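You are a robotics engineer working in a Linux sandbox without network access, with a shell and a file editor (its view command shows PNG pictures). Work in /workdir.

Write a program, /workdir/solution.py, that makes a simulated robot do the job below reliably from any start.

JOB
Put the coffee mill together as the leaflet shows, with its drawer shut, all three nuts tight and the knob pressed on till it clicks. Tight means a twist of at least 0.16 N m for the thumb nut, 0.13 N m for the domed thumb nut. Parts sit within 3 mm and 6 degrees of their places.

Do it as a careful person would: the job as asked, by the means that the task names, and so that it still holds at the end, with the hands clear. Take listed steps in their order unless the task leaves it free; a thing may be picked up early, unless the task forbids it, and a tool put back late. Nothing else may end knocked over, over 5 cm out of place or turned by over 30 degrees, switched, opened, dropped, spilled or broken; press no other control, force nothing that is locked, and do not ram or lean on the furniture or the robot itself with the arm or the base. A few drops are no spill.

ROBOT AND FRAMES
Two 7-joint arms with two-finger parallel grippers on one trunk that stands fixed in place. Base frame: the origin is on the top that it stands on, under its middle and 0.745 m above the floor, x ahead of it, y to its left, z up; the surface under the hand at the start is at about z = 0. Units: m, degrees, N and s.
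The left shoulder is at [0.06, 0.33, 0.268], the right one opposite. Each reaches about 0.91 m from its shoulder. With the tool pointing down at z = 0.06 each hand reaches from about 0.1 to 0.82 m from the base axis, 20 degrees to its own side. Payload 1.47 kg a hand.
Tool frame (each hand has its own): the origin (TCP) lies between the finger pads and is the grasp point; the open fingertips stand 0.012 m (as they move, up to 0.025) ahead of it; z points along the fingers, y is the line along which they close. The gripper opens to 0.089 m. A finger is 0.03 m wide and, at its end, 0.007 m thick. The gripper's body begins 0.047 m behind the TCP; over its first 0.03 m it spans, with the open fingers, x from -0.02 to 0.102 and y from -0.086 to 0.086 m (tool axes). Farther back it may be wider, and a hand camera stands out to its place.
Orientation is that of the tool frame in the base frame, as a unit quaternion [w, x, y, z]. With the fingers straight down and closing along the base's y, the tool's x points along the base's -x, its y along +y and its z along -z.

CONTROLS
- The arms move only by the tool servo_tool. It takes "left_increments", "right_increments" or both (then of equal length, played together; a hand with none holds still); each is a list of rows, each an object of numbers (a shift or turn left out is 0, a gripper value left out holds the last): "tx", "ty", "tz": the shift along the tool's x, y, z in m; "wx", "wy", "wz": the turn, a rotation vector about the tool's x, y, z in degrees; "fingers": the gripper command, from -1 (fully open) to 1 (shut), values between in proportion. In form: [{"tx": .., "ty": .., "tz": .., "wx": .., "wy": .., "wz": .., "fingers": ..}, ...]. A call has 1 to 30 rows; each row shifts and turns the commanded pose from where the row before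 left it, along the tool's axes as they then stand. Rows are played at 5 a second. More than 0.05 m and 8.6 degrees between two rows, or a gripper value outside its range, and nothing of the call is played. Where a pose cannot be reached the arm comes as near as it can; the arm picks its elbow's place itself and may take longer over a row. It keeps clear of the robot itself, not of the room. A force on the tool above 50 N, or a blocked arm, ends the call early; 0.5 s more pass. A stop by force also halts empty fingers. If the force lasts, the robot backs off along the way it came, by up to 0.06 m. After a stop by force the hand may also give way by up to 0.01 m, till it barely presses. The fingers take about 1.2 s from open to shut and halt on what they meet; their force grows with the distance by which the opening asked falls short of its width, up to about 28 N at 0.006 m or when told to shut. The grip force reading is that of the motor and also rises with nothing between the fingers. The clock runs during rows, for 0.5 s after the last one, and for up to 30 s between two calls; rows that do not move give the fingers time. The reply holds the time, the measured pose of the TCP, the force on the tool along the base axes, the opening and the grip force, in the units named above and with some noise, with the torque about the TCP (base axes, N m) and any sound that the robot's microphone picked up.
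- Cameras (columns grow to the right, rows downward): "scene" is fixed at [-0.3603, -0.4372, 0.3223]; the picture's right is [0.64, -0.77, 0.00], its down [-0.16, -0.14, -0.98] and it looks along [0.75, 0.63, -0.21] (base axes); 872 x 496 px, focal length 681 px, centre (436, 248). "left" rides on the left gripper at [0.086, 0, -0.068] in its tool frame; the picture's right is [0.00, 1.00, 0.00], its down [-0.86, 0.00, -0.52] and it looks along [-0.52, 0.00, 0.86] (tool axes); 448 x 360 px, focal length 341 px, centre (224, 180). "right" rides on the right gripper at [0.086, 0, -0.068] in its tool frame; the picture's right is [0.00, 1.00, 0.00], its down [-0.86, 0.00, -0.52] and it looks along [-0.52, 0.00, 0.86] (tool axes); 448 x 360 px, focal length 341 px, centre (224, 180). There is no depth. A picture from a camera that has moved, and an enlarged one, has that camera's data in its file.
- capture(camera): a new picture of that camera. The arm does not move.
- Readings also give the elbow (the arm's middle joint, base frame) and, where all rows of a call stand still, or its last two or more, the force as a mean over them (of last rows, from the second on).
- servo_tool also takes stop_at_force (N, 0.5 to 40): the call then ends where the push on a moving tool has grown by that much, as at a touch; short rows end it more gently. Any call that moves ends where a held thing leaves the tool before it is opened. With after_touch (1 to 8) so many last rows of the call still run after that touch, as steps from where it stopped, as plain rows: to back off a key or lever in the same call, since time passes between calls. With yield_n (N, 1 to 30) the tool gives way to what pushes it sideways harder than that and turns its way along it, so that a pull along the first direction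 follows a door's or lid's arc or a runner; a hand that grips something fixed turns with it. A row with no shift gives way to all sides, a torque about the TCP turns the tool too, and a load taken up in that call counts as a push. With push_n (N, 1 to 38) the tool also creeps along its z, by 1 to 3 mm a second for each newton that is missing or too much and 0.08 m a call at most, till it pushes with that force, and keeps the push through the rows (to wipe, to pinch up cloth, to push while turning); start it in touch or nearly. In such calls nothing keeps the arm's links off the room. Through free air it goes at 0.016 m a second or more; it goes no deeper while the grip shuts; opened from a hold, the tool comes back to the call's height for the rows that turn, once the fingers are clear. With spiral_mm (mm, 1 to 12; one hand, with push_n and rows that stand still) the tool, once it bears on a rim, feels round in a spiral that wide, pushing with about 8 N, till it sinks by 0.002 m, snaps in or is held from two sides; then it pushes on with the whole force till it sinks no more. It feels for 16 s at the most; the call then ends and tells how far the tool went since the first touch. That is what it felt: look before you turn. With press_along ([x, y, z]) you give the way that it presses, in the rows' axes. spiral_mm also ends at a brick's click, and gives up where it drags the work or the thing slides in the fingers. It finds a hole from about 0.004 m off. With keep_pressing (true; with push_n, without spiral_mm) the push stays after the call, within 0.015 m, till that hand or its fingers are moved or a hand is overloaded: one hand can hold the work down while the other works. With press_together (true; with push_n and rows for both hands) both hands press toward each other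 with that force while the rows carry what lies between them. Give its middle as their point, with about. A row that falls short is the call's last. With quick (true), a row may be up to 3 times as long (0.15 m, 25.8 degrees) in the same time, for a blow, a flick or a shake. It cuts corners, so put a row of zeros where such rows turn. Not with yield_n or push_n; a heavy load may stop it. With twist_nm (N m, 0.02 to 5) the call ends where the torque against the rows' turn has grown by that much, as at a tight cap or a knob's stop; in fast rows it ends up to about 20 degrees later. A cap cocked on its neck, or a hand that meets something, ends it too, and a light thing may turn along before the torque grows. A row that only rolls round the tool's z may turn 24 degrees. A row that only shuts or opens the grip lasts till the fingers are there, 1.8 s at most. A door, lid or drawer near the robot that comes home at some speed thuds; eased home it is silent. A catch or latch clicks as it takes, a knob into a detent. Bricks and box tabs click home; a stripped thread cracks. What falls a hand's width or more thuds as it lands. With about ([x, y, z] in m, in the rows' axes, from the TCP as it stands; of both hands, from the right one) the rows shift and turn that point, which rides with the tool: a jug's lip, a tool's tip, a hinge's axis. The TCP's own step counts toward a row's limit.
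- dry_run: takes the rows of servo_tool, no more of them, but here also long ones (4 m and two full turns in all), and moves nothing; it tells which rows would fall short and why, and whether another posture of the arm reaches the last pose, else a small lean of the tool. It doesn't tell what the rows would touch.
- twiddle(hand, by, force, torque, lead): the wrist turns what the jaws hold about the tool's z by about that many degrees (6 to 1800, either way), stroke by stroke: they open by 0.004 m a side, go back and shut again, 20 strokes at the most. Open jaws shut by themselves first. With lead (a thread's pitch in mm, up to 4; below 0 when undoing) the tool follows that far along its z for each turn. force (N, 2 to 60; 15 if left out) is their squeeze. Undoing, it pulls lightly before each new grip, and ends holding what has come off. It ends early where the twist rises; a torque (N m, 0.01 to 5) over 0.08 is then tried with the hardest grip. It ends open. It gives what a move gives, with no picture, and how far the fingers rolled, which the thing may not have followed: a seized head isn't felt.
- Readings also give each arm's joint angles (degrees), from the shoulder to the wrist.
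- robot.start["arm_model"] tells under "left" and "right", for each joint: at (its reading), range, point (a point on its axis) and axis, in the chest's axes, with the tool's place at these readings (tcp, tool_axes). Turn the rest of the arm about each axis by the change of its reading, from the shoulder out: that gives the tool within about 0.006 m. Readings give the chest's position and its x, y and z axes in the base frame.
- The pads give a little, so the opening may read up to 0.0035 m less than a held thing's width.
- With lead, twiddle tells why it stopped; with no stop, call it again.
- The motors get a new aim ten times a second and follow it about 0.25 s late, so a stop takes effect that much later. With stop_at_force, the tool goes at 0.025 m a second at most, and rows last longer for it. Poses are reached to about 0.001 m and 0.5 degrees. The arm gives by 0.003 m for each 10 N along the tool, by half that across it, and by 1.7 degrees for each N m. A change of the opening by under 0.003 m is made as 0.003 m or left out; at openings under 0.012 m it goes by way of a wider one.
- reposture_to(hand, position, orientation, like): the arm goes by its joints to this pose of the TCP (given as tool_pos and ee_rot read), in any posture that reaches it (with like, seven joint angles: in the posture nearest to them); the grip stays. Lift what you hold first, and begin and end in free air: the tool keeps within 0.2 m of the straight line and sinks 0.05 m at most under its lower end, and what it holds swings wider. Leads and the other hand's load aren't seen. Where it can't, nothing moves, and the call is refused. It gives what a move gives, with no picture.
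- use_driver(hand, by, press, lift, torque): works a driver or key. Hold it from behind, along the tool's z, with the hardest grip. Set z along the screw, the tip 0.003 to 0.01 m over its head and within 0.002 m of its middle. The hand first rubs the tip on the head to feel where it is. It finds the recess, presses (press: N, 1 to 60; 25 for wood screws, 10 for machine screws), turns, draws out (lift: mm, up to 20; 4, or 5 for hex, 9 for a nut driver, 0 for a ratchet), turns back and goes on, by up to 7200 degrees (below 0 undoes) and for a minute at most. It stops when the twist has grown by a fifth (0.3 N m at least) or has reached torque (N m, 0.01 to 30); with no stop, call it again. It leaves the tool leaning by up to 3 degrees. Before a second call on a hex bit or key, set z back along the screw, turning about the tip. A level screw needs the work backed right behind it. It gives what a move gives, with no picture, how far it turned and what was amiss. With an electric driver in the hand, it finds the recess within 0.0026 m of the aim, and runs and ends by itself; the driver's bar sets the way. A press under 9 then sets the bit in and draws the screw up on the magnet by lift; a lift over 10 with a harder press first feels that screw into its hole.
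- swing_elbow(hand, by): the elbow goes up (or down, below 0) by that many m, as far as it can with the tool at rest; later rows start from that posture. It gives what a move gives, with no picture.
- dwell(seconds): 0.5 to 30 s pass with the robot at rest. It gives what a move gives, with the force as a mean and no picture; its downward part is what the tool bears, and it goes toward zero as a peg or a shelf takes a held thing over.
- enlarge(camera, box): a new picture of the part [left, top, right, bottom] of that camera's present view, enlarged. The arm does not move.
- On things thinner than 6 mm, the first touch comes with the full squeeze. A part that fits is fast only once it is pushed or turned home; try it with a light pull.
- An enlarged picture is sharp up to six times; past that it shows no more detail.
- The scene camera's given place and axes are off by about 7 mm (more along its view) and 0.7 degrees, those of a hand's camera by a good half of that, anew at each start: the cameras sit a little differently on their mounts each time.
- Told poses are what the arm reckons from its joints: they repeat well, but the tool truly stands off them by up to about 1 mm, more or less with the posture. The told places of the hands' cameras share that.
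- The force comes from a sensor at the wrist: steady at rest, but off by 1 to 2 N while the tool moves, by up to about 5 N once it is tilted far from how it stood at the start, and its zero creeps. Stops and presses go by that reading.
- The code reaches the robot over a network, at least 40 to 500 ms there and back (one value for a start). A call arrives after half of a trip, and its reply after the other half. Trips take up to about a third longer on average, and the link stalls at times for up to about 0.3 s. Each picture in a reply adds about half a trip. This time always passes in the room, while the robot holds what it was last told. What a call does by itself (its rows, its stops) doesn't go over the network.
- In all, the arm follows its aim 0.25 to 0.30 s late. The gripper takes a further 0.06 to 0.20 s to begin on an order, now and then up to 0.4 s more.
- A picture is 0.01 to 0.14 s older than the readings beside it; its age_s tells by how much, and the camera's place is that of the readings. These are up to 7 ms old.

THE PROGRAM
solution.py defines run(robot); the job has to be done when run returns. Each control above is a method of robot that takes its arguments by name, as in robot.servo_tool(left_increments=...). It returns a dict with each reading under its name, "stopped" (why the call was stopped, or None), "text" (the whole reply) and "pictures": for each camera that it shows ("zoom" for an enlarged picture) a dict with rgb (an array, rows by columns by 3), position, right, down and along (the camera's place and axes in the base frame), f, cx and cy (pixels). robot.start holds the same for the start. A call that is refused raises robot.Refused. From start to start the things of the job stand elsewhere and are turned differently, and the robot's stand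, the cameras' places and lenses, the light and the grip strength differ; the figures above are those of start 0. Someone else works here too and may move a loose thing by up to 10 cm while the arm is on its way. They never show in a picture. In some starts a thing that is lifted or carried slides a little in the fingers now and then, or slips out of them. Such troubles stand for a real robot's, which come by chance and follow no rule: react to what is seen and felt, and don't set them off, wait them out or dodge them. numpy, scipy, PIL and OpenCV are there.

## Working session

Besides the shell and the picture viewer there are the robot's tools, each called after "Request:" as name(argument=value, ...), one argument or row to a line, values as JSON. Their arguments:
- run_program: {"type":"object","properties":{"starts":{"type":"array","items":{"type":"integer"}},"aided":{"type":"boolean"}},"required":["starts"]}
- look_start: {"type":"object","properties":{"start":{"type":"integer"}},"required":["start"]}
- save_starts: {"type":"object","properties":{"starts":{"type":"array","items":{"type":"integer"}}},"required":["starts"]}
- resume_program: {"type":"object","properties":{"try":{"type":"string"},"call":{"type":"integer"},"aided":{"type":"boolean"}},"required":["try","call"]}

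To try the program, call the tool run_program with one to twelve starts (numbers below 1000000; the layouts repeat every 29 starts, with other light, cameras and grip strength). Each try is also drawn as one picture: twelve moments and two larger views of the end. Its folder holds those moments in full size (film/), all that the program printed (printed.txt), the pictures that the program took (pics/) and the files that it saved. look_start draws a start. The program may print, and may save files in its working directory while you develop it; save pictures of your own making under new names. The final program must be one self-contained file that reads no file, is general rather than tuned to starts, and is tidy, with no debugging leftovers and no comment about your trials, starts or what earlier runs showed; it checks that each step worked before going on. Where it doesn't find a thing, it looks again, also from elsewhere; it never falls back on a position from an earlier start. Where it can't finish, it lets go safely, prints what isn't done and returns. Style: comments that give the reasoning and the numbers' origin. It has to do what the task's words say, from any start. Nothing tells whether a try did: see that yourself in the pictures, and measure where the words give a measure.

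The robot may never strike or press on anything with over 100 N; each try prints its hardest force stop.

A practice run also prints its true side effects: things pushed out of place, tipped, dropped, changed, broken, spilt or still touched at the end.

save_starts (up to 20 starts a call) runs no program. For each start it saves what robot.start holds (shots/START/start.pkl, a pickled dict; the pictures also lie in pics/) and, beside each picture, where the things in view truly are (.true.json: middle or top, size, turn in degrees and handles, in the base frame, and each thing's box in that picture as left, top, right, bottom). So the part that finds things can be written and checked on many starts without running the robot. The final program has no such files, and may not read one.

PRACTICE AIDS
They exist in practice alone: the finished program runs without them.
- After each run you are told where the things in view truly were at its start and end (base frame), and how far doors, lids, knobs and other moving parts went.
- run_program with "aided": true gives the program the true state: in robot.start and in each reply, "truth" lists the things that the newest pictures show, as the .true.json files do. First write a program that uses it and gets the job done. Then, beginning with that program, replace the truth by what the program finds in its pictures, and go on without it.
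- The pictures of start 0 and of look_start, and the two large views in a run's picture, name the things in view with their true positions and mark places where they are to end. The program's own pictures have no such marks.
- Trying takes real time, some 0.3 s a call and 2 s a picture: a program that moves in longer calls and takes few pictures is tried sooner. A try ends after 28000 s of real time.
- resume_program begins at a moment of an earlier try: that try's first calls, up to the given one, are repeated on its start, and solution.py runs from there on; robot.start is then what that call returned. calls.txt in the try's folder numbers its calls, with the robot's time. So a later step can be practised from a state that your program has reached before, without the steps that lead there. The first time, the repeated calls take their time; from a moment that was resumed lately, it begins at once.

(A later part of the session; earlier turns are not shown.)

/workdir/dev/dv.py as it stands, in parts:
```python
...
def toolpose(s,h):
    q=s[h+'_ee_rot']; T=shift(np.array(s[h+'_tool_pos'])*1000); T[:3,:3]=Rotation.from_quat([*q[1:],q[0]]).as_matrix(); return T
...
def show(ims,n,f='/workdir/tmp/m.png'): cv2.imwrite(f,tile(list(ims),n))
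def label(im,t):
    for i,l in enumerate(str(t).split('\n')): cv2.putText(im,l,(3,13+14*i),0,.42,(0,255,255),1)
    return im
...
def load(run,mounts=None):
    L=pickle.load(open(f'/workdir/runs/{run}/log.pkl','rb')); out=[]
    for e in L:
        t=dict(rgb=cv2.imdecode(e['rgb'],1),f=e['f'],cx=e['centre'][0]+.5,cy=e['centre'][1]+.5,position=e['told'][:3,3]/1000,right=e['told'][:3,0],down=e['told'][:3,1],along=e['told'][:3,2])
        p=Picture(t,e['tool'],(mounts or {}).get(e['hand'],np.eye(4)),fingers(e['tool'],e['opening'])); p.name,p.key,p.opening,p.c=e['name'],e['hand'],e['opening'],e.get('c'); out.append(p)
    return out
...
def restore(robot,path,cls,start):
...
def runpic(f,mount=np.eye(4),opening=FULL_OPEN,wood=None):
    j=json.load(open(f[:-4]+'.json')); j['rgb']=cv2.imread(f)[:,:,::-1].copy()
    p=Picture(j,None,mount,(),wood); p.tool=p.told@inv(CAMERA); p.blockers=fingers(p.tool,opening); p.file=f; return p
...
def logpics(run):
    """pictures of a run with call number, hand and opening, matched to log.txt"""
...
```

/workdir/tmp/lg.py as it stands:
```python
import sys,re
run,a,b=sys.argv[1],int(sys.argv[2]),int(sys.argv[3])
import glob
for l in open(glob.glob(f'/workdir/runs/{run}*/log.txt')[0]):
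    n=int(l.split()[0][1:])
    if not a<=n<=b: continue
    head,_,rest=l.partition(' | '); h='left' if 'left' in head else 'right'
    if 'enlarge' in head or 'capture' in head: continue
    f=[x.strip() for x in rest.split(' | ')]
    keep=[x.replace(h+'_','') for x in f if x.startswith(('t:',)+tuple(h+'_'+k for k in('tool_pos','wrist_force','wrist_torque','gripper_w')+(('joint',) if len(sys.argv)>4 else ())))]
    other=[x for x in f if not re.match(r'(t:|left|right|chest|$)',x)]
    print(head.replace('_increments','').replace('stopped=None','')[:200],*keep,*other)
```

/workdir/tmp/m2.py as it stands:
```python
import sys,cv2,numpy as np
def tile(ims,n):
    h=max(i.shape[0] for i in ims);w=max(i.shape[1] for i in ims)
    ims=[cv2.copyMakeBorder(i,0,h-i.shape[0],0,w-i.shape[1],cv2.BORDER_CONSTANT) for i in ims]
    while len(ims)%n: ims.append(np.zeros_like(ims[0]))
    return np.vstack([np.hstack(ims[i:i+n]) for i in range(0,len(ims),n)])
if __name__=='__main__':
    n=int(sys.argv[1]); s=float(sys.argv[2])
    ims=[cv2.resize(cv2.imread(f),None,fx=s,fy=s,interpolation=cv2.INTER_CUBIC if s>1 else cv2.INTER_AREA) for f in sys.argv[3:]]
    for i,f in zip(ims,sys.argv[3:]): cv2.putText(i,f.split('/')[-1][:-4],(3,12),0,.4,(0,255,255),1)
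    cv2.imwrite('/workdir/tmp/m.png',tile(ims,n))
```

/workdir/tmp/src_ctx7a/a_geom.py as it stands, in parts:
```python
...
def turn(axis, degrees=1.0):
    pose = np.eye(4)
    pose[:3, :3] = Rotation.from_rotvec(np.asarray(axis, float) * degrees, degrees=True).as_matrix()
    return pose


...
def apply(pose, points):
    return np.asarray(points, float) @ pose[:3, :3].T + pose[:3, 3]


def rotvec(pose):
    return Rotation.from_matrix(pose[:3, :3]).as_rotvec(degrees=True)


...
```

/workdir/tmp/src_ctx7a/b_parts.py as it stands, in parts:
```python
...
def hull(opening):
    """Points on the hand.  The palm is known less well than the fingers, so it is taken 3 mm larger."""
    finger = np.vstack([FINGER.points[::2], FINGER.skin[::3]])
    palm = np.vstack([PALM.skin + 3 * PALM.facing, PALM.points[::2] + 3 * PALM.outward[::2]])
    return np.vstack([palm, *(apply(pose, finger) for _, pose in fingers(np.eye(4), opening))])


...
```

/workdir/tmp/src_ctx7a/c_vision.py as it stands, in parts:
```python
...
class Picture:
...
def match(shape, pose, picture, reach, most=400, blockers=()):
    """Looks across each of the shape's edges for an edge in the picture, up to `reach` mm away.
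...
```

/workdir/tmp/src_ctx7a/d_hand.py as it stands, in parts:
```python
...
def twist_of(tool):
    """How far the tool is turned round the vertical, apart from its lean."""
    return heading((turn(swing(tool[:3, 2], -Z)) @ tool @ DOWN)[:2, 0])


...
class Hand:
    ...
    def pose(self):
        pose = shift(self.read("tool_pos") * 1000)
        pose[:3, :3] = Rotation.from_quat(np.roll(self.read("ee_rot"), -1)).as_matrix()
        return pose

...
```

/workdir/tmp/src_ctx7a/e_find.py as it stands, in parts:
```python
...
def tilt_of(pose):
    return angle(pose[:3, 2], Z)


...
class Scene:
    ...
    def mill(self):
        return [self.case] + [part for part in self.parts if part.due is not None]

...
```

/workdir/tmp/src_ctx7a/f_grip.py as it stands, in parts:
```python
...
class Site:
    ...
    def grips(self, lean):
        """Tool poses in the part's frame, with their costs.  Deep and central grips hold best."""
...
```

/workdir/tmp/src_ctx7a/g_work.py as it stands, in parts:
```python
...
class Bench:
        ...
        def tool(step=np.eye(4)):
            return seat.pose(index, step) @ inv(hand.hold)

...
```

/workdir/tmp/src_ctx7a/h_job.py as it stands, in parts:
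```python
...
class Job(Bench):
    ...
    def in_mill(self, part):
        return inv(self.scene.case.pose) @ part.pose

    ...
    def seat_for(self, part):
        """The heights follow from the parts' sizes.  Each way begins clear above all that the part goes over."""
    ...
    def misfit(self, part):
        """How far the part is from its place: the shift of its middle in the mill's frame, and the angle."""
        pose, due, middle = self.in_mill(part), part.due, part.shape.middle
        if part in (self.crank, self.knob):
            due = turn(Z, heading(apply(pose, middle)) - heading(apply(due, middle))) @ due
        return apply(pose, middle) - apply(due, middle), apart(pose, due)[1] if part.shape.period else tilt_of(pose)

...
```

```bash
cd /workdir && cat > tmp/d3.py <<'E'
import sys; sys.path.insert(0,'/workdir/dev')
from dv import *
class R:
    start={}; Refused=Exception
b=restore(R,'runs/025_start7/state_s8.pkl',Job,7)
sc=b.scene
for p in sc.mill[1:]: print(p.name,*[np.round(x,1) for x in b.misfit(p)],b.in_mill(p)[:3,3],rotvec(b.in_mill(p)))
w=sc.parts[9]; seat=b.seat_for(w); print(w.middle,tilt_of(w.pose))
solids=sc.solids(w)
for cost,grip in w.sites[0].grips(0):
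    if abs(grip[0,3])>1: continue
    print(round(cost,2),grip[:3,3],'pick',[round(gap(apply(w.pose@turn(Z,a)@grip,hull(35)),solids,5),1) for a in range(0,180,15)])
    print('   place',[round(gap(apply(seat.pose(i)@grip,hull(35)),solids,5),1) for i in range(12)])
print([(o.name,round(norm(o.middle-w.middle))) for o in sc.parts])
E
python3 tmp/d3.py
```

```text
drawer [-0.7 -0.2 -0.8] 0.3 [-64.7   -0.44  11.24] [0.01 0.01 0.31]
spindle [-0.2 -0.6  1.3] 0.0 [-0.23 -0.57 53.86] [ 0.02  0.   46.26]
burr ring [1.1 0.2 0. ] 0.0 [ 1.07  0.23 66.32] [  -0.02   -0.01 -177.82]
hopper [1.2 0.1 0.2] 0.0 [ 1.19  0.11 80.22] [ -0.03   0.02 -30.2 ]
bridge bar [ 0.7  0.5 -0.1] 0.0 [  0.66   0.49 121.94] [-0.01  0.04  0.02]
thumb nut [-0.4  0.   0.2] 0.0 [ -0.45 -54.99 130.2 ] [-0.    0.02 29.72]
thumb nut [-0.3  0.4  1.3] 0.0 [ -0.27  55.35 131.31] [-0.    0.01 44.02]
half lid [-0.7  1.3  0.2] 0.7 [  0.06   0.75 115.38] [0.   0.01 0.75]
half lid [0.4 0.8 0.5] 0.7 [  1.41   1.2  115.5 ] [  -0.01   -0.01 -179.33]
[308.82 -44.73  15.39] 179.79369579520267
1.5 [-0.    0.   26.82] pick [np.float64(-298.7), np.float64(-298.7), np.float64(-298.7), np.float64(-298.7), np.float64(-298.7), np.float64(-298.7), np.float64(-298.7), np.float64(-298.7), np.float64(-298.7), np.float64(-298.7), np.float64(-298.7), np.float64(-298.7)]
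   place [np.float64(-2.8), np.float64(-5.9), np.float64(-4.1), np.float64(-4.1), np.float64(-3.9), np.float64(-5.8), np.float64(-4.3), np.float64(0.8), np.float64(4.0), np.float64(4.0), np.float64(4.0), np.float64(-1.1)]
0.93 [-0.    0.   25.32] pick [np.float64(-297.2), np.float64(-297.2), np.float64(-297.2), np.float64(-297.2), np.float64(-297.2), np.float64(-297.2), np.float64(-297.2), np.float64(-297.2), np.float64(-297.2), np.float64(-297.2), np.float64(-297.2), np.float64(-297.2)]
   place [np.float64(-2.8), np.float64(-5.5), np.float64(-3.0), np.float64(-4.1), np.float64(-2.8), np.float64(-6.3), np.float64(-4.3), np.float64(0.8), np.float64(2.5), np.float64(2.5), np.float64(2.5), np.float64(-1.1)]
0.5 [-0.    0.   23.82] pick [np.float64(-295.7), np.float64(-295.7), np.float64(-295.7), np.float64(-295.7), np.float64(-295.7), np.float64(-295.7), np.float64(-295.7), np.float64(-295.7), np.float64(-295.7), np.float64(-295.7), np.float64(-295.7), np.float64(-295.7)]
   place [np.float64(-2.7), np.float64(-4.9), np.float64(-2.8), np.float64(-4.1), np.float64(-2.2), np.float64(-5.6), np.float64(-4.3), np.float64(0.8), np.float64(1.0), np.float64(1.0), np.float64(1.0), np.float64(-1.1)]
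0.12 [-0.    0.   21.82] pick [np.float64(-293.7), np.float64(-293.7), np.float64(-293.7), np.float64(-293.7), np.float64(-293.7), np.float64(-293.7), np.float64(-293.7), np.float64(-293.7), np.float64(-293.7), np.float64(-293.7), np.float64(-293.7), np.float64(-293.7)]
   place [np.float64(-1.0), np.float64(-1.0), np.float64(-4.8), np.float64(-4.1), np.float64(-2.2), np.float64(-0.9), np.float64(-1.0), np.float64(-1.0), np.float64(-1.0), np.float64(-1.0), np.float64(-1.0), np.float64(-1.0)]
0.07 [-0.    0.   19.32] pick [np.float64(-291.2), np.float64(-291.2), np.float64(-291.2), np.float64(-291.2), np.float64(-291.2), np.float64(-291.2), np.float64(-291.2), np.float64(-291.2), np.float64(-291.2), np.float64(-291.2), np.float64(-291.2), np.float64(-291.2)]
   place [np.float64(-3.5), np.float64(-2.8), np.float64(-5.1), np.float64(-3.1), np.float64(-4.3), np.float64(-3.4), np.float64(-3.5), np.float64(-3.5), np.float64(-3.5), np.float64(-3.5), np.float64(-3.5), np.float64(-3.5)]
0.04 [-0.    0.   15.32] pick [np.float64(-287.2), np.float64(-287.2), np.float64(-287.2), np.float64(-287.2), np.float64(-287.2), np.float64(-287.2), np.float64(-287.2), np.float64(-287.2), np.float64(-287.2), np.float64(-287.2), np.float64(-287.2), np.float64(-287.2)]
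   place [np.float64(-3.6), np.float64(-3.6), np.float64(-6.4), np.float64(-3.1), np.float64(-5.2), np.float64(-3.6), np.float64(-3.6), np.float64(-3.6), np.float64(-3.2), np.float64(-3.2), np.float64(-3.2), np.float64(-3.6)]
0.02 [-0.    0.   10.32] pick [np.float64(-282.2), np.float64(-282.2), np.float64(-282.2), np.float64(-282.2), np.float64(-282.2), np.float64(-282.2), np.float64(-282.2), np.float64(-282.2), np.float64(-282.2), np.float64(-282.2), np.float64(-282.2), np.float64(-282.2)]
   place [np.float64(-3.7), np.float64(-3.6), np.float64(-5.1), np.float64(-4.1), np.float64(-4.6), np.float64(-3.5), np.float64(-3.7), np.float64(-3.7), np.float64(-3.7), np.float64(-3.6), np.float64(-3.7), np.float64(-3.7)]
[('drawer', 136), ('spindle', 170), ('burr ring', 156), ('hopper', 166), ('bridge bar', 180), ('thumb nut', 152), ('thumb nut', 231), ('half lid', 192), ('half lid', 178), ('notched wheel', 0), ('crank', 87), ('domed nut', 246), ('knob', 238)]
```

```bash
cd /workdir && python3 - <<'E'
import sys; sys.path.insert(0,'dev')
from dv import *
import re
ims=[]
for run,names in (('025_start7',('notched wheel','burr ring','bridge bar')),('025_start3',('notched wheel','burr ring')),('025_start0',('notched wheel','burr ring')),('025_start1',('notched wheel',))):
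    L=logpics(run)
    for l in open(f'runs/{run}/printed.txt'):
        m=re.match(r'#(\d+) candidate ([a-z ]+) \[',l)
        if m and m.group(2) in names and int(m.group(1))<230 and float(l.split()[-1])>.55:
            n=int(m.group(1)); ks=[k for k in L if k<=n][-2:]
            for k in ks[:1+(run=='025_start7')]: ims.append(label(cv2.imread(L[k][0])[::-1,::-1].copy(),f'{run} {m.group(2)}'))
show(ims,4); print(len(ims))
E
```

```text
11
```

View /workdir/tmp/m.png

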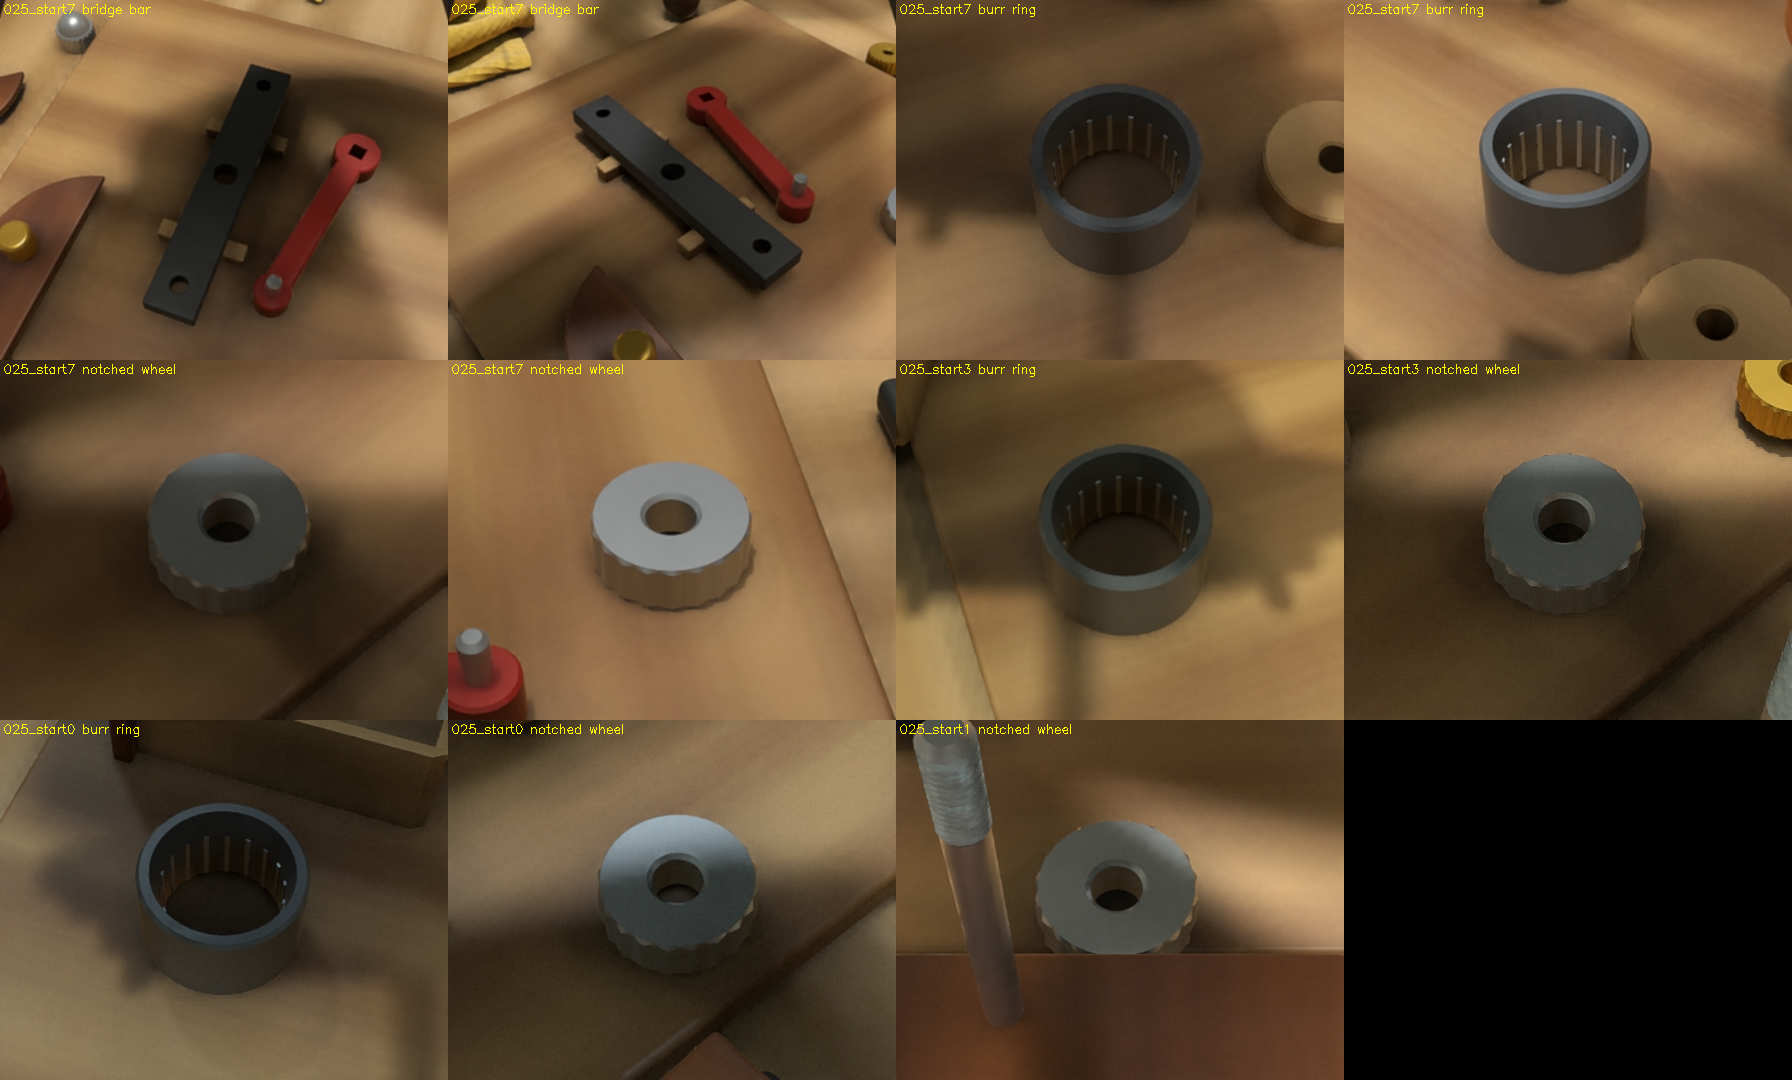

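```bash
cd /workdir && python3 tmp/m2.py 4 1 runs/025_start3/v48.jpg runs/025_start3/v49.jpg runs/025_start3/v58.jpg runs/025_start3/v59.jpg runs/025_start7/v73.jpg runs/025_start7/v74.jpg runs/025_start7/v99.jpg runs/025_start7/v107.jpg; python3 tmp/lg.py 025_start3 510 520; grep -h -A12 "plan thumb nut" runs/025_start[17]/printed.txt | grep "plan\|in hand\|fed\|grip" | cut -c1-120
```

```text
#510 servo_tool {'right': '5 rows'}  t: 689.1 tool_pos: [0.2442, -0.0409, 0.0842] wrist_force: [0.0, 0.0, 0.1] wrist_torque: [0.03, 0.01, 0.02] gripper_width: 0.0356
#511 servo_tool {'right': '3 rows'}  t: 690.6 tool_pos: [0.2434, -0.0391, 0.0842] wrist_force: [0.2, -0.3, 0.3] wrist_torque: [0.06, 0.04, 0.02] gripper_width: 0.0356
#512 servo_tool {'right': '10 rows', 'stop_at_force': 6.0}  t: 693.4 tool_pos: [0.2439, -0.0398, 0.0391] wrist_force: [0.1, 0.2, 0.2] wrist_torque: [-0.01, 0.02, 0.02] gripper_width: 0.0356
#513 servo_tool {'right': '1 rows'}  t: 694.7 tool_pos: [0.2438, -0.0399, 0.0392] wrist_force: [-0.1, 0.0, 0.3] wrist_torque: [0.02, 0.03, 0.02] gripper_width: 0.0235
#514 servo_tool {'right': '1 rows'}  t: 695.7 tool_pos: [0.2438, -0.0399, 0.0392] wrist_force: [0.0, 0.0, 0.4] wrist_torque: [0.01, 0.04, 0.01] gripper_width: 0.0235
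#516 servo_tool {'right': '5 rows'}  t: 697.7 tool_pos: [0.2441, -0.0396, 0.0598] wrist_force: [0.3, 0.0, -0.4] wrist_torque: [0.03, 0.06, 0.01] gripper_width: 0.0235
#517 servo_tool {'right': '5 rows'}  t: 699.6 tool_pos: [0.2433, -0.0406, 0.1246] wrist_force: [-0.1, 0.0, -0.1] wrist_torque: [0.02, -0.01, 0.01] gripper_width: 0.0235
#518 reposture_to {'hand': 'right', 'position': [0.34668042809607996, 0.036322301303790994, 0.20328711899557927], 'like': [51.965848985078125, 0.599339665499951, 0.0003261480505167894, 120.52641624693 t: 703.5 tool_pos: [0.347, 0.0361, 0.2031] wrist_force: [-0.2, 0.3, -0.1] wrist_torque: [-0.02, -0.02, 0.02] gripper_width: 0.0235
#520 dry_run {'right': '1 rows'}  every row is in reach
#538 plan thumb nut right 1.2 tilt 1 grip [-0.   0.  28.9] 14 
#558 gripped False 24.0 23.2 [-0.2  0.4  0.4] 
#559 in hand 0.48 [-0.1  0.3  0.1] [ 0.8 -0.   0. ] [v54]
#563 in hand 0.93 [1.5 0.5 0.1] [ 1.1  0.3 -0. ] [v55]
#574 in hand 0.92 [1.1 0.6 0. ] [ 1.2  0.5 -0.1] [v58]
#580 in hand 0.93 [ 1.3  0.5 -0. ] [ 1.1  0.4 -0.1] [v59]
#585 fed True [0.5 0.6 5. ] 
#587 in hand 0.92 [ 1.2  0.4 -0. ] [ 1.  -0.3 -0. ] [v60]
#646 plan thumb nut left 2.6 tilt 8 grip [ 7.   0.  30.1] 14 
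#646 plan thumb nut left 2.6 tilt 8 grip [-7.   0.  30.1] 14 
#646 plan thumb nut right 5.0 tilt 53 grip [-10.    0.   28.9] 14 
#666 gripped False 23.2 23.2 [ 0.1 -1.2  2.1] 
#667 in hand 0.51 [-0.1  0.3 -0.2] [ 0.9 -0.2  0. ] [v65]
#673 in hand 0.96 [ 0.4  0.4 -0.4] [-0.3 -0.4 -0. ] [v66]
#679 in hand 0.95 [ 0.3  0.3 -0.7] [-0.4 -0.6 -0. ] [v67]
#684 fed True [ 0.1 -0.5 -0.8] 
#686 plan thumb nut left 1.4 tilt 0 grip [-0.   0.  28.9] 14 
#707 gripped False 23.6 23.2 [-1.  -0.7  0.6] 
#708 in hand 0.96 [0.1 0.7 0.2] [ 0.7  0.5 -0. ] [v69]
#714 in hand 0.93 [ 0.2 -0.5  0.5] [-1.2  0.   0.1] [v70]
#725 in hand 0.93 [ 0.1 -0.7  0.1] [-1.8  0.1  0. ] [v73]
#731 in hand 0.93 [ 0.6 -0.7  0.3] [-1.7  0.   0.1] [v74]
#736 fed True [ 0.3 -0.1  0.1] 
#646 plan thumb nut left 1.5 tilt 1 grip [10.   0.  28.9] 14 
#666 gripped False 23.2 23.2 [0.4 0.  0.2] 
#667 in hand 0.9 [0.  0.4 0.7] [ 0.4  0.5 -0. ] [v62]
#671 in hand 0.92 [-0.3 -0.4  0. ] [-0.6  0.4 -0. ] [v63]
#682 in hand 0.92 [-0.6 -0.4 -0.4] [-0.7  0.4 -0. ] [v66]
#688 in hand 0.92 [-0.5 -0.1 -0.3] [-0.5  0.6 -0. ] [v67]
#693 fed True [-0.2 -0.4  4.9] 
#695 in hand 0.91 [-0.6 -0.1 -0.4] [-0.6  0.8  0. ] [v68]
#763 plan thumb nut left 1.0 tilt 1 grip [-0.   0.  28.9] 14 
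#782 gripped False 23.2 23.2 [ 0.8 -0.1  0.5] 
#783 in hand 0.95 [-0.1  0.1 -0.1] [0.5 0.8 0. ] [v73]
#789 in hand 0.93 [-0.9 -0.2  0.7] [-0.4  0.   0.1] [v74]
#800 in hand 0.93 [-0.9 -0.2  0.5] [-0.6 -0.   0.1] [v77]
#803 in hand 0.94 [-0.7 -0.1  0.4] [-0.3  0.4  0. ] [v78]
#808 fed True [-0.5  0.1  4.7] 
#810 in hand 0.94 [-0.6  0.1  0.3] [ 0.3  0.8 -0.1] [v79]
```

View /workdir/tmp/m.png

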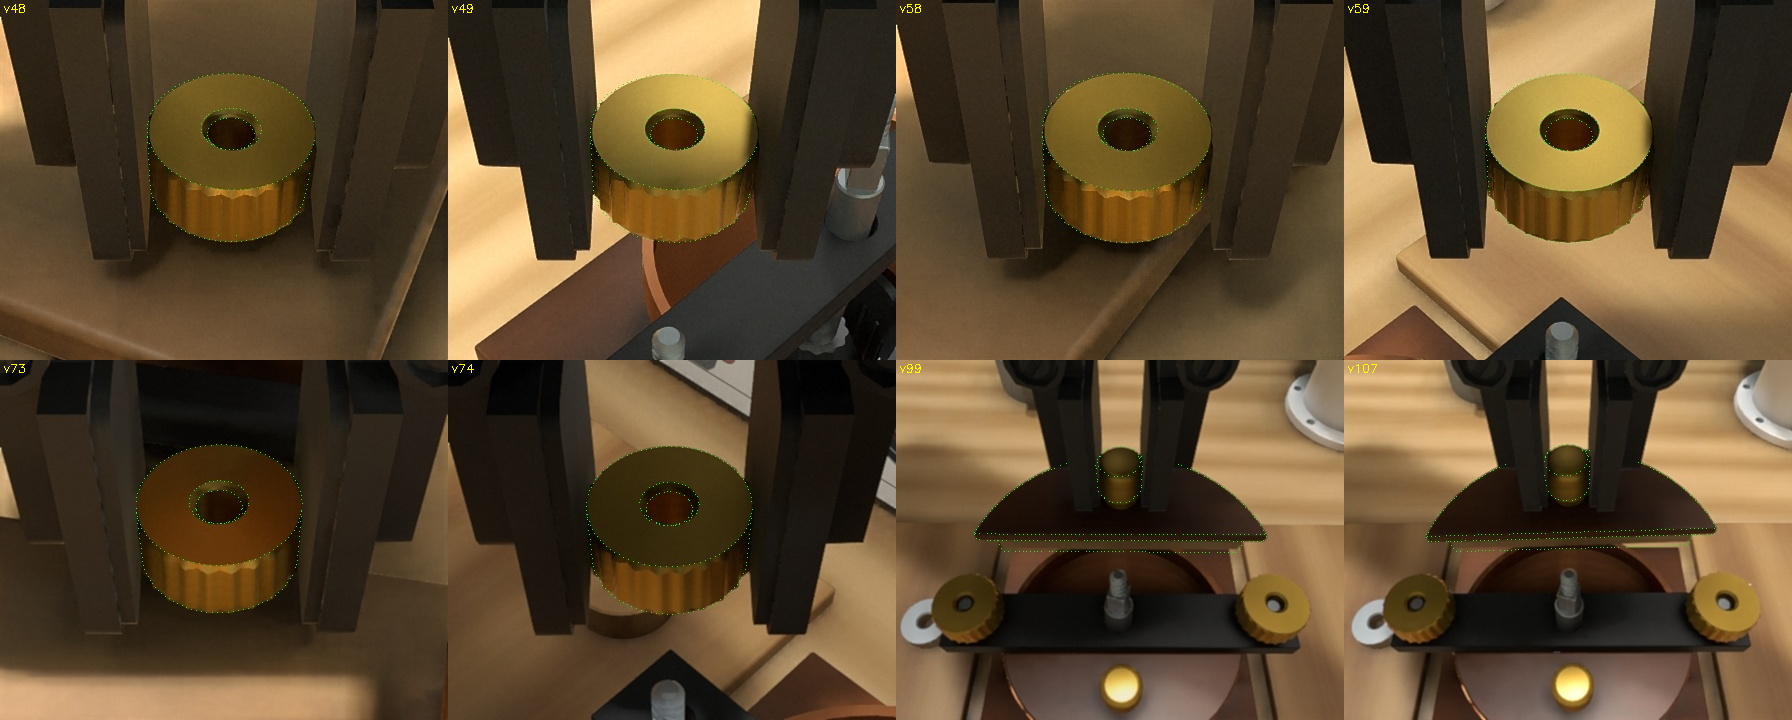

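```bash
cd /workdir && grep -E "^#(515|518|519|521) " runs/025_start3/log.txt | cut -c1-900; python3 - <<'E'
import sys; sys.path.insert(0,'/workdir/dev')
from dv import *
for s in (0,1,2,3,9):
    s0=pickle.load(open(f'/workdir/shots/{s}/start.pkl','rb'))
    for h in ('left','right'):
        p=Picture(s0['pictures'][h],None,np.eye(4)); M=inv(toolpose(s0,h))@p.told
        print(s,h,(inv(CAMERA)@M)[:3,3],rotvec(inv(CAMERA)@M),p.f,s0[h+'_ee_rot'],s0[h+'_tool_pos'])
L=logpics('025_start3')
for n in (515,519,532,538):
    p=runpic(L[n][0]); print(n,p.tool[:3,3],json.load(open(L[n][0][:-4]+'.json')).get('age_s'))
E
```

```text
#515 enlarge {'camera': 'right', 'box': [128, 190, 308, 335]} stopped=None | 2.48 times; it has an f, cx and cy of its own
#518 reposture_to {'hand': 'right', 'position': [0.34668042809607996, 0.036322301303790994, 0.20328711899557927], 'like': [51.965848985078125, 0.599339665499951, 0.0003261480505167894, 120.52641624693732, 0.04091107671040483, 58.80167570108112, 96.48929046757375], 'orientation': [-0.0007387796274753024, 0.9253891742146249, -0.3790175559708555, -0.00015072131978626738]} stopped=None | t: 703.5 | left_tool_pos: [0.3195, 0.4496, 0.3303] | left_ee_rot: [0.001, -0.574, 0.819, -0.001] | left_wrist_force: [-0.1, -0.2, -0.3] | left_wrist_torque: [0.02, -0.04, 0.0] | left_gripper_width: 0.014 | left_gripper_force: 0.0 | left_joint angles: [-23.7, -37.9, -0.8, 133.2, -0.4, 84.6, -134.2] | left_elbow: [-0.0669, 0.275, 0.5307] | right_tool_pos: [0.347, 0.0361, 0.2031] | right_ee_rot: [0.0, 0.926, -0.378, -0.001] | right_wrist_force: [-0.2, 0.3, -0.1] | right_wrist_torque: [-0.02, -0.02, 0.02] | righ
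#519 enlarge {'camera': 'right', 'box': [126, 190, 306, 335]} stopped=None | 2.48 times; it has an f, cx and cy of its own
#521 servo_tool {'right_increments': '3 rows'} stopped=None | t: 705.3 | left_tool_pos: [0.3195, 0.4496, 0.3303] | left_ee_rot: [0.001, -0.574, 0.819, -0.001] | left_wrist_force: [-0.1, -0.4, -0.3] | left_mean force: [-0.13, -0.3, -0.28] | left_wrist_torque: [0.05, -0.04, 0.0] | left_gripper_width: 0.014 | left_gripper_force: 0.1 | left_joint angles: [-23.7, -37.9, -0.8, 133.2, -0.4, 84.6, -134.2] | left_elbow: [-0.0669, 0.275, 0.5307] | right_tool_pos: [0.3474, 0.0351, 0.2027] | right_ee_rot: [0.0, 0.926, -0.378, -0.001] | right_wrist_force: [-0.2, 0.1, -0.1] | right_mean force: [-0.23, 0.03, -0.06] | right_wrist_torque: [0.0, -0.02, 0.02] | right_gripper_width: 0.0235 | right_gripper_force: 28.4 | right_joint angles: [45.1, 0.6, 6.6, 120.5, 0.1, 59.0, 96.1] | right_elbow: [0.095, -0.287, 0.5601] | right joints allow a turn about the tool's z of: [70.0, -270.0] | chest position: [0.0002
0 left [-0.    0.5  -0.63] [-0.01  0.07 -0.04] 341.2 [0.0, 0.0, 1.0, 0.0] [0.3327, 0.2066, 0.3714]
0 right [0.53 0.2  0.51] [0.   0.05 0.02] 341.2 [0.001, 0.001, 1.0, 0.0] [0.4597, -0.0577, 0.3411]
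1 left [-0.7  -0.34 -0.79] [0.15 0.02 0.03] 341.2 [0.0, 0.0, 1.0, 0.0] [0.3766, 0.1065, 0.3811]
1 right [-0.93 -0.19  0.12] [0.11 0.04 0.13] 341.2 [0.0, -0.001, 1.0, 0.0] [0.3857, -0.2561, 0.33]
2 left [-0.33 -0.12 -0.77] [ 0.11 -0.06 -0.03] 341.2 [0.0, -0.001, 1.0, 0.0] [0.3664, 0.139, 0.3691]
2 right [-0.9   0.12  0.19] [ 0.09  0.   -0.06] 341.2 [0.0, 0.0, 1.0, 0.0] [0.3629, -0.1476, 0.3587]
3 left [ 0.76 -0.27 -1.1 ] [0.19 0.03 0.08] 341.2 [0.0, 0.0, 1.0, -0.001] [0.3413, 0.1906, 0.3417]
3 right [ 0.7  -1.18 -0.37] [ 0.23 -0.03  0.  ] 341.2 [0.0, 0.0, 1.0, 0.0] [0.3593, -0.156, 0.3628]
9 left [-0.4  -0.42 -0.84] [ 0.08 -0.05  0.07] 341.2 [0.0, 0.0, 1.0, 0.0] [0.4403, 0.144, 0.275]
9 right [-0.74 -0.48 -0.17] [ 0.08 -0.02  0.04] 341.2 [0.0, 0.0, 1.0, -0.001] [0.3635, -0.1443, 0.3775]
515 [243.02 -38.05  38.64] 0.027
519 [347.03  36.48 203.  ] 0.027
532 [347.29  34.97 203.07] 0.03
538 [348.68  34.92 175.17] 0.051
```

```bash
cd /workdir && cat > tmp/cm.py <<'E'
import sys,re; sys.path.insert(0,'/workdir/dev')
from dv import *
run=sys.argv[1]
L=logpics(run); last={}
rows=[]
for l in open(glob.glob(f'runs/{run}*/log.txt')[0]):
    n=int(l.split()[0][1:])
    for h in('left','right'):
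        m=re.search(h+r'_tool_pos: (\[.*?\]) \| '+h+r'_ee_rot: (\[.*?\])',l)
        if m: last[h]=(toolpose({h+'_tool_pos':eval(m.group(1)),h+'_ee_rot':eval(m.group(2))},h),l.split()[1],eval(re.search(h+r'_joint angles: (\[.*?\])',l).group(1)))
    if n in L:
        f,h,o=L[n]; j=json.load(open(f[:-4]+'.json')); j['rgb']=np.zeros((2,2,3)); p=Picture(j,None,np.eye(4)); T,kind,q=last[h]
        C=p.told@inv(CAMERA); rows.append((n,h,kind,T,C,q,o))
pickle.dump(rows,open('tmp/cm.pkl','wb'))
for n,h,kind,T,C,q,o in rows:
    if h=='right' and kind=='servo_tool' and n>int(sys.argv[2]) and n<int(sys.argv[3]): print(n,T[:3,3].round(),round(twist_of(T)),'base',(C-T)[:3,3].round(1),rotvec(C@inv(T)).round(2),'tool',(inv(T)@C)[:3,3].round(1),round(o),np.round(q))
E
python3 tmp/cm.py 025_start3 430 760; cat $(ls runs/025_start3/pics/*.json | sed -n 200p)
```

```text
436 [ 378. -130.   41.] -90 base [-0.6  1.7 -0.6] [ 0.15  0.15 -0.01] tool [ 1.7 -0.6  0.6] 22 [ 31.   4.   2. 150.  -1.  25. -57.]
442 [348.  88. 201.] -90 base [-1.   1.6 -0.1] [0.14 0.03 0.01] tool [ 1.6 -1.   0.1] 22 [ 50.   8.   6. 111.  -0.  60. -34.]
443 [348.  88. 201.] -90 base [-1.   1.6 -0.1] [0.15 0.03 0.01] tool [ 1.6 -1.   0.1] 22 [ 50.   8.   6. 111.  -0.  60. -34.]
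444 [348.  88. 201.] -90 base [-1.   1.6 -0.1] [0.15 0.03 0.01] tool [ 1.6 -1.   0.1] 22 [ 50.   8.   6. 111.  -0.  60. -34.]
446 [398.  88. 211.] -90 base [-1.   1.8 -0.7] [0.15 0.2  0.02] tool [ 1.8 -1.   0.7] 22 [ 51.  14.  -0. 103.   0.  63. -40.]
447 [398.  88. 211.] -90 base [-1.1  1.8 -0.7] [0.15 0.2  0.02] tool [ 1.8 -1.1  0.7] 22 [ 51.  14.  -0. 103.   0.  63. -40.]
449 [298.  88. 211.] -90 base [-0.8  1.7 -0.4] [0.1  0.1  0.03] tool [ 1.7 -0.8  0.4] 22 [ 56.   3.   4. 116.   0.  61. -30.]
450 [298.  88. 211.] -90 base [-0.8  1.7 -0.4] [0.09 0.09 0.03] tool [ 1.7 -0.8  0.4] 22 [ 56.   3.   4. 116.   0.  61. -30.]
455 [347.  88. 200.] -90 base [-0.4  1.7 -0.4] [0.09 0.06 0.03] tool [ 1.7 -0.4  0.4] 22 [ 53.   8.   3. 111.  -0.  60. -35.]
461 [346.  90. 168.] -90 base [-0.5  1.2 -0.6] [0.04 0.16 0.02] tool [ 1.2 -0.5  0.6] 22 [ 53.  11.   3. 114.  -1.  55. -34.]
468 [347.  90. 168.] -90 base [-0.8  1.6 -0.6] [0.19 0.06 0.02] tool [ 1.6 -0.8  0.6] 22 [ 52.  11.   4. 114.  -0.  55. -34.]
486 [348.  90. 190.] -90 base [-0.5  1.3 -0.6] [ 0.04  0.12 -0.01] tool [ 1.3 -0.5  0.6] 36 [ 52.   9.   4. 112.  -1.  58. -34.]
487 [348.  90. 190.] -90 base [-0.5  1.3 -0.7] [ 0.04  0.12 -0.01] tool [ 1.3 -0.5  0.7] 36 [ 52.   9.   4. 112.  -1.  58. -34.]
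489 [392.  90. 236.] -90 base [-0.5  1.5 -0.5] [ 0.04  0.11 -0.  ] tool [ 1.5 -0.5  0.5] 36 [ 49.  12.   3. 101.  -1.  67. -38.]
490 [392.  90. 236.] -90 base [-0.6  1.4 -0.5] [ 0.04  0.11 -0.  ] tool [ 1.4 -0.6  0.5] 36 [ 49.  12.   3. 101.  -1.  67. -38.]
492 [298.  90. 199.] -90 base [-0.1  1.5 -0.3] [ 0.04  0.11 -0.01] tool [ 1.5 -0.1  0.3] 36 [ 53.   4.   8. 117.  -1.  59. -29.]
493 [298.  90. 199.] -90 base [-0.4  1.6 -0.4] [ 0.04  0.12 -0.  ] tool [ 1.6 -0.4  0.4] 36 [ 53.   4.   8. 117.  -1.  59. -29.]
504 [244. -40.  84.] -64 base [-0.8  1.5 -0.6] [0.16 0.18 0.04] tool [ 1.7 -0.1  0.6] 36 [ 56.  -9.   1. 154.   2.  34. -60.]
506 [289. -20.  93.] -64 base [-1.   1.7 -0.3] [0.17 0.17 0.04] tool [ 2.  -0.2  0.3] 36 [ 54.  -3.  -0. 145.   2.  37. -64.]
508 [200. -62.  94.] -64 base [-1.3  1.3 -0.2] [0.07 0.25 0.02] tool [ 1.7 -0.6  0.2] 36 [ 58. -20.   5. 162.   4.  37. -57.]
515 [244. -40.  39.] -67 base [-0.8  1.8 -0.6] [ 0.18  0.18 -0.05] tool [2.  0.  0.6] 24 [ 54.  -0.   4. 155.   0.  26. -56.]
522 [347.  35. 203.] 136 base [-0.2  0.3  0. ] [-0.06  0.11  0.02] tool [-0.4 -0.1 -0. ] 24 [ 45.   1.   7. 120.   0.  59.  96.]
523 [347.  35. 203.] 136 base [-0.2  0.3 -0.1] [-0.07  0.12  0.03] tool [-0.4 -0.1  0.1] 24 [ 45.   1.   7. 120.   0.  59.  96.]
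525 [312.  -1. 212.] 135 base [-0.1  0.8 -0.2] [-0.13  0.04  0.06] tool [-0.7 -0.5  0.2] 24 [ 50. -10.   2. 130.   0.  59.  97.]
526 [312.  -1. 212.] 135 base [-0.1  0.8 -0.2] [-0.13  0.04  0.06] tool [-0.7 -0.5  0.2] 24 [ 50. -10.   2. 130.   0.  59.  97.]
528 [382.  71. 212.] 135 base [ 0.2  0.4 -0.2] [-0.04 -0.02  0.07] tool [-0.2 -0.4  0.2] 24 [ 49.   9.   2. 108.  -0.  62.  96.]
529 [382.  71. 212.] 135 base [ 0.2  0.4 -0.2] [-0.04 -0.02  0.08] tool [-0.2 -0.4  0.2] 24 [ 49.   9.   2. 108.  -0.  62.  96.]
532 [347.  34. 203.] 136 base [-0.   0.5 -0.1] [-0.1   0.01 -0.05] tool [-0.3 -0.3  0.1] 24 [ 49.   0.   2. 121.   0.  59.  96.]
538 [349.  34. 175.] 135 base [ 0.1  0.5 -0.1] [-0.06  0.03 -0.06] tool [-0.3 -0.4  0.1] 24 [ 49.   2.   3. 124.   0.  54.  96.]
588 [ 225. -103.   85.] -57 base [-1.   1.5 -0.6] [0.12 0.2  0.03] tool [ 1.8 -0.   0.7] 38 [ 53. -23.   0. 166.   3.  36. -72.]
590 [267. -77.  94.] -57 base [-0.8  1.5 -0.4] [0.13 0.19 0.01] tool [1.7 0.1 0.5] 38 [ 51. -14.  -1. 157.   2.  37. -74.]
592 [ 183. -130.   95.] -57 base [-1.1  1.3 -0.6] [0.14 0.2  0.02] tool [ 1.7 -0.2  0.6] 38 [ 55. -38.   3. 174.   4.  44. -69.]
603 [ 224. -101.   40.] -57 base [-1.1  1.2 -0.7] [0.2  0.11 0.01] tool [ 1.6 -0.3  0.7] 24 [ 52. -12.   2. 167.   2.  25. -70.]
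610 [349. 143. 204.] 135 base [-0.2  0.7 -0.1] [-0.05  0.01 -0.03] tool [-0.7 -0.3  0.1] 24 [ 56.  17.   3.  99.  -1.  64. 105.]
611 [349. 143. 204.] 135 base [-0.2  0.7  0. ] [-0.05  0.01 -0.03] tool [-0.7 -0.3 -0. ] 24 [ 56.  17.   3.  99.  -1.  64. 105.]
613 [313. 109. 214.] 135 base [ 0.1  0.3 -0.5] [-0.07  0.02 -0.03] tool [-0.2 -0.2  0.5] 24 [ 57.   8.   4. 110.  -1.  63. 106.]
614 [313. 109. 214.] 135 base [ 0.1  0.3 -0.5] [-0.06  0.02 -0.03] tool [-0.2 -0.2  0.5] 24 [ 57.   8.   4. 110.  -1.  63. 106.]
616 [384. 177. 214.] 135 base [0.1 0.5 0.2] [-0.03 -0.03 -0.02] tool [-0.3 -0.4 -0.2] 24 [ 55.  27.   3.  83.  -2.  70. 104.]
617 [384. 177. 214.] 135 base [0.1 0.5 0.1] [-0.04 -0.02 -0.03] tool [-0.3 -0.4 -0.1] 24 [ 55.  27.   3.  83.  -2.  70. 104.]
620 [349. 143. 204.] 135 base [-0.2  0.6 -0.1] [-0.07  0.02 -0.04] tool [-0.6 -0.2  0.1] 24 [ 56.  17.   3.  99.  -1.  64. 105.]
626 [349. 144. 176.] 135 base [-0.2  0.3 -0.1] [-0.1  -0.01 -0.04] tool [-0.3 -0.   0.1] 24 [ 56.  19.   4. 101.  -2.  61. 105.]
638 [347. 196. 219.] 0 base [-1.5  0.7 -0.6] [-0.03  0.22  0.02] tool [1.5 0.7 0.6] 38 [  59.   26.    3.   84.   -1.   70. -118.]
640 [348.  95. 220.] 0 base [-1.1  1.  -0.5] [-0.05  0.23  0.01] tool [1.1 1.  0.5] 38 [  54.    9.    2.  108.   -0.   64. -124.]
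661 [348. 144. 203.] 111 base [-0.1  0.4 -0.4] [-0.1   0.1   0.01] tool [-0.4 -0.   0.4] 36 [ 75.  18. -19.  99.   6.  64. 124.]
662 [348. 144. 203.] 111 base [-0.1  0.4 -0.4] [-0.1   0.1   0.01] tool [-0.4 -0.   0.4] 36 [ 75.  18. -19.  99.   6.  64. 124.]
664 [301. 126. 212.] 111 base [-0.2  0.4 -0.1] [-0.1   0.1   0.02] tool [-0.5  0.   0.1] 36 [ 78.  10. -18. 108.   3.  63. 129.]
665 [301. 126. 212.] 111 base [-0.1  0.5 -0.1] [-0.11  0.09  0.02] tool [-0.5 -0.1  0.1] 36 [ 78.  10. -18. 108.   3.  63. 129.]
667 [394. 162. 212.] 111 base [-0.4  0.3 -0. ] [-0.09  0.11  0.04] tool [-0.4  0.3  0. ] 36 [ 70.  26. -18.  86.   8.  69. 120.]
668 [394. 162. 212.] 111 base [-0.3  0.3 -0. ] [-0.08  0.1   0.04] tool [-0.4  0.2  0. ] 36 [ 70.  26. -18.  86.   8.  69. 120.]
715 [452. -67.  95.] 180 base [ 0.1  1.  -0.4] [0.   0.04 0.01] tool [ 0.1 -1.   0.4] 28 [ 25.  12.   9. 127.  -3.  42.  36.]
717 [ 453. -117.  105.] 180 base [ 0.   0.8 -0.2] [-0.01  0.04 -0.01] tool [ 0.  -0.8  0.2] 28 [ 21.   6.   8. 132.  -1.  42.  30.]
719 [452. -16. 104.] 180 base [ 0.   0.8 -0.1] [0.02 0.04 0.01] tool [ 0.  -0.8  0.1] 28 [ 28.  16.  11. 120.  -4.  45.  42.]
730 [453. -66.  49.] -180 base [ 0.   0.7 -0.5] [-0.04  0.   -0.06] tool [ 0.  -0.7  0.5] 14 [ 25.  18.   9. 128.  -5.  35.  37.]
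737 [382.  91. 199.] -179 base [-0.   0.7 -0.4] [ 0.01  0.01 -0.05] tool [-0.  -0.7  0.4] 14 [ 50.  13.   2. 105.   3.  62.  49.]
738 [382.  91. 199.] -179 base [-0.   0.7 -0.4] [ 0.01  0.01 -0.05] tool [-0.  -0.7  0.4] 14 [ 50.  13.   2. 105.   3.  62.  49.]
740 [382.  40. 208.] -179 base [ 0.2  0.9 -0.2] [ 0.06 -0.03 -0.07] tool [ 0.2 -0.9  0.3] 14 [ 48.   6.   0. 113.   3.  62.  45.]
741 [382.  40. 208.] -179 base [ 0.3  1.  -0.2] [ 0.07 -0.03 -0.07] tool [ 0.3 -1.   0.3] 14 [ 48.   6.   0. 113.   3.  62.  45.]
743 [383. 140. 210.] -179 base [ 0.1  0.8 -0.3] [ 0.08 -0.06 -0.05] tool [ 0.1 -0.8  0.3] 14 [52. 21.  4. 93.  2. 67. 53.]
744 [383. 140. 210.] -179 base [ 0.1  0.7 -0.3] [ 0.07 -0.05 -0.05] tool [ 0.1 -0.7  0.3] 14 [52. 21.  4. 93.  2. 67. 53.]
749 [382.  91. 200.] -179 base [ 0.1  1.  -0.4] [ 0.01  0.05 -0.04] tool [ 0.2 -0.9  0.4] 14 [ 49.  13.   3. 106.   3.  62.  49.]
755 [382.  92. 173.] -179 base [ 0.1  0.8 -0.1] [-0.   -0.05 -0.02] tool [ 0.1 -0.7  0.1] 14 [ 49.  15.   3. 107.   2.  59.  49.]
{"position": [0.3521, 0.1365, 0.2823], "right": [0.8412, -0.5406, 0.0017], "down": [-0.4625, -0.7182, 0.5198], "along": [-0.2798, -0.438, -0.8543], "f": 341.2, "cx": 224.0, "cy": 180.0, "age_s": 0.049}
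```

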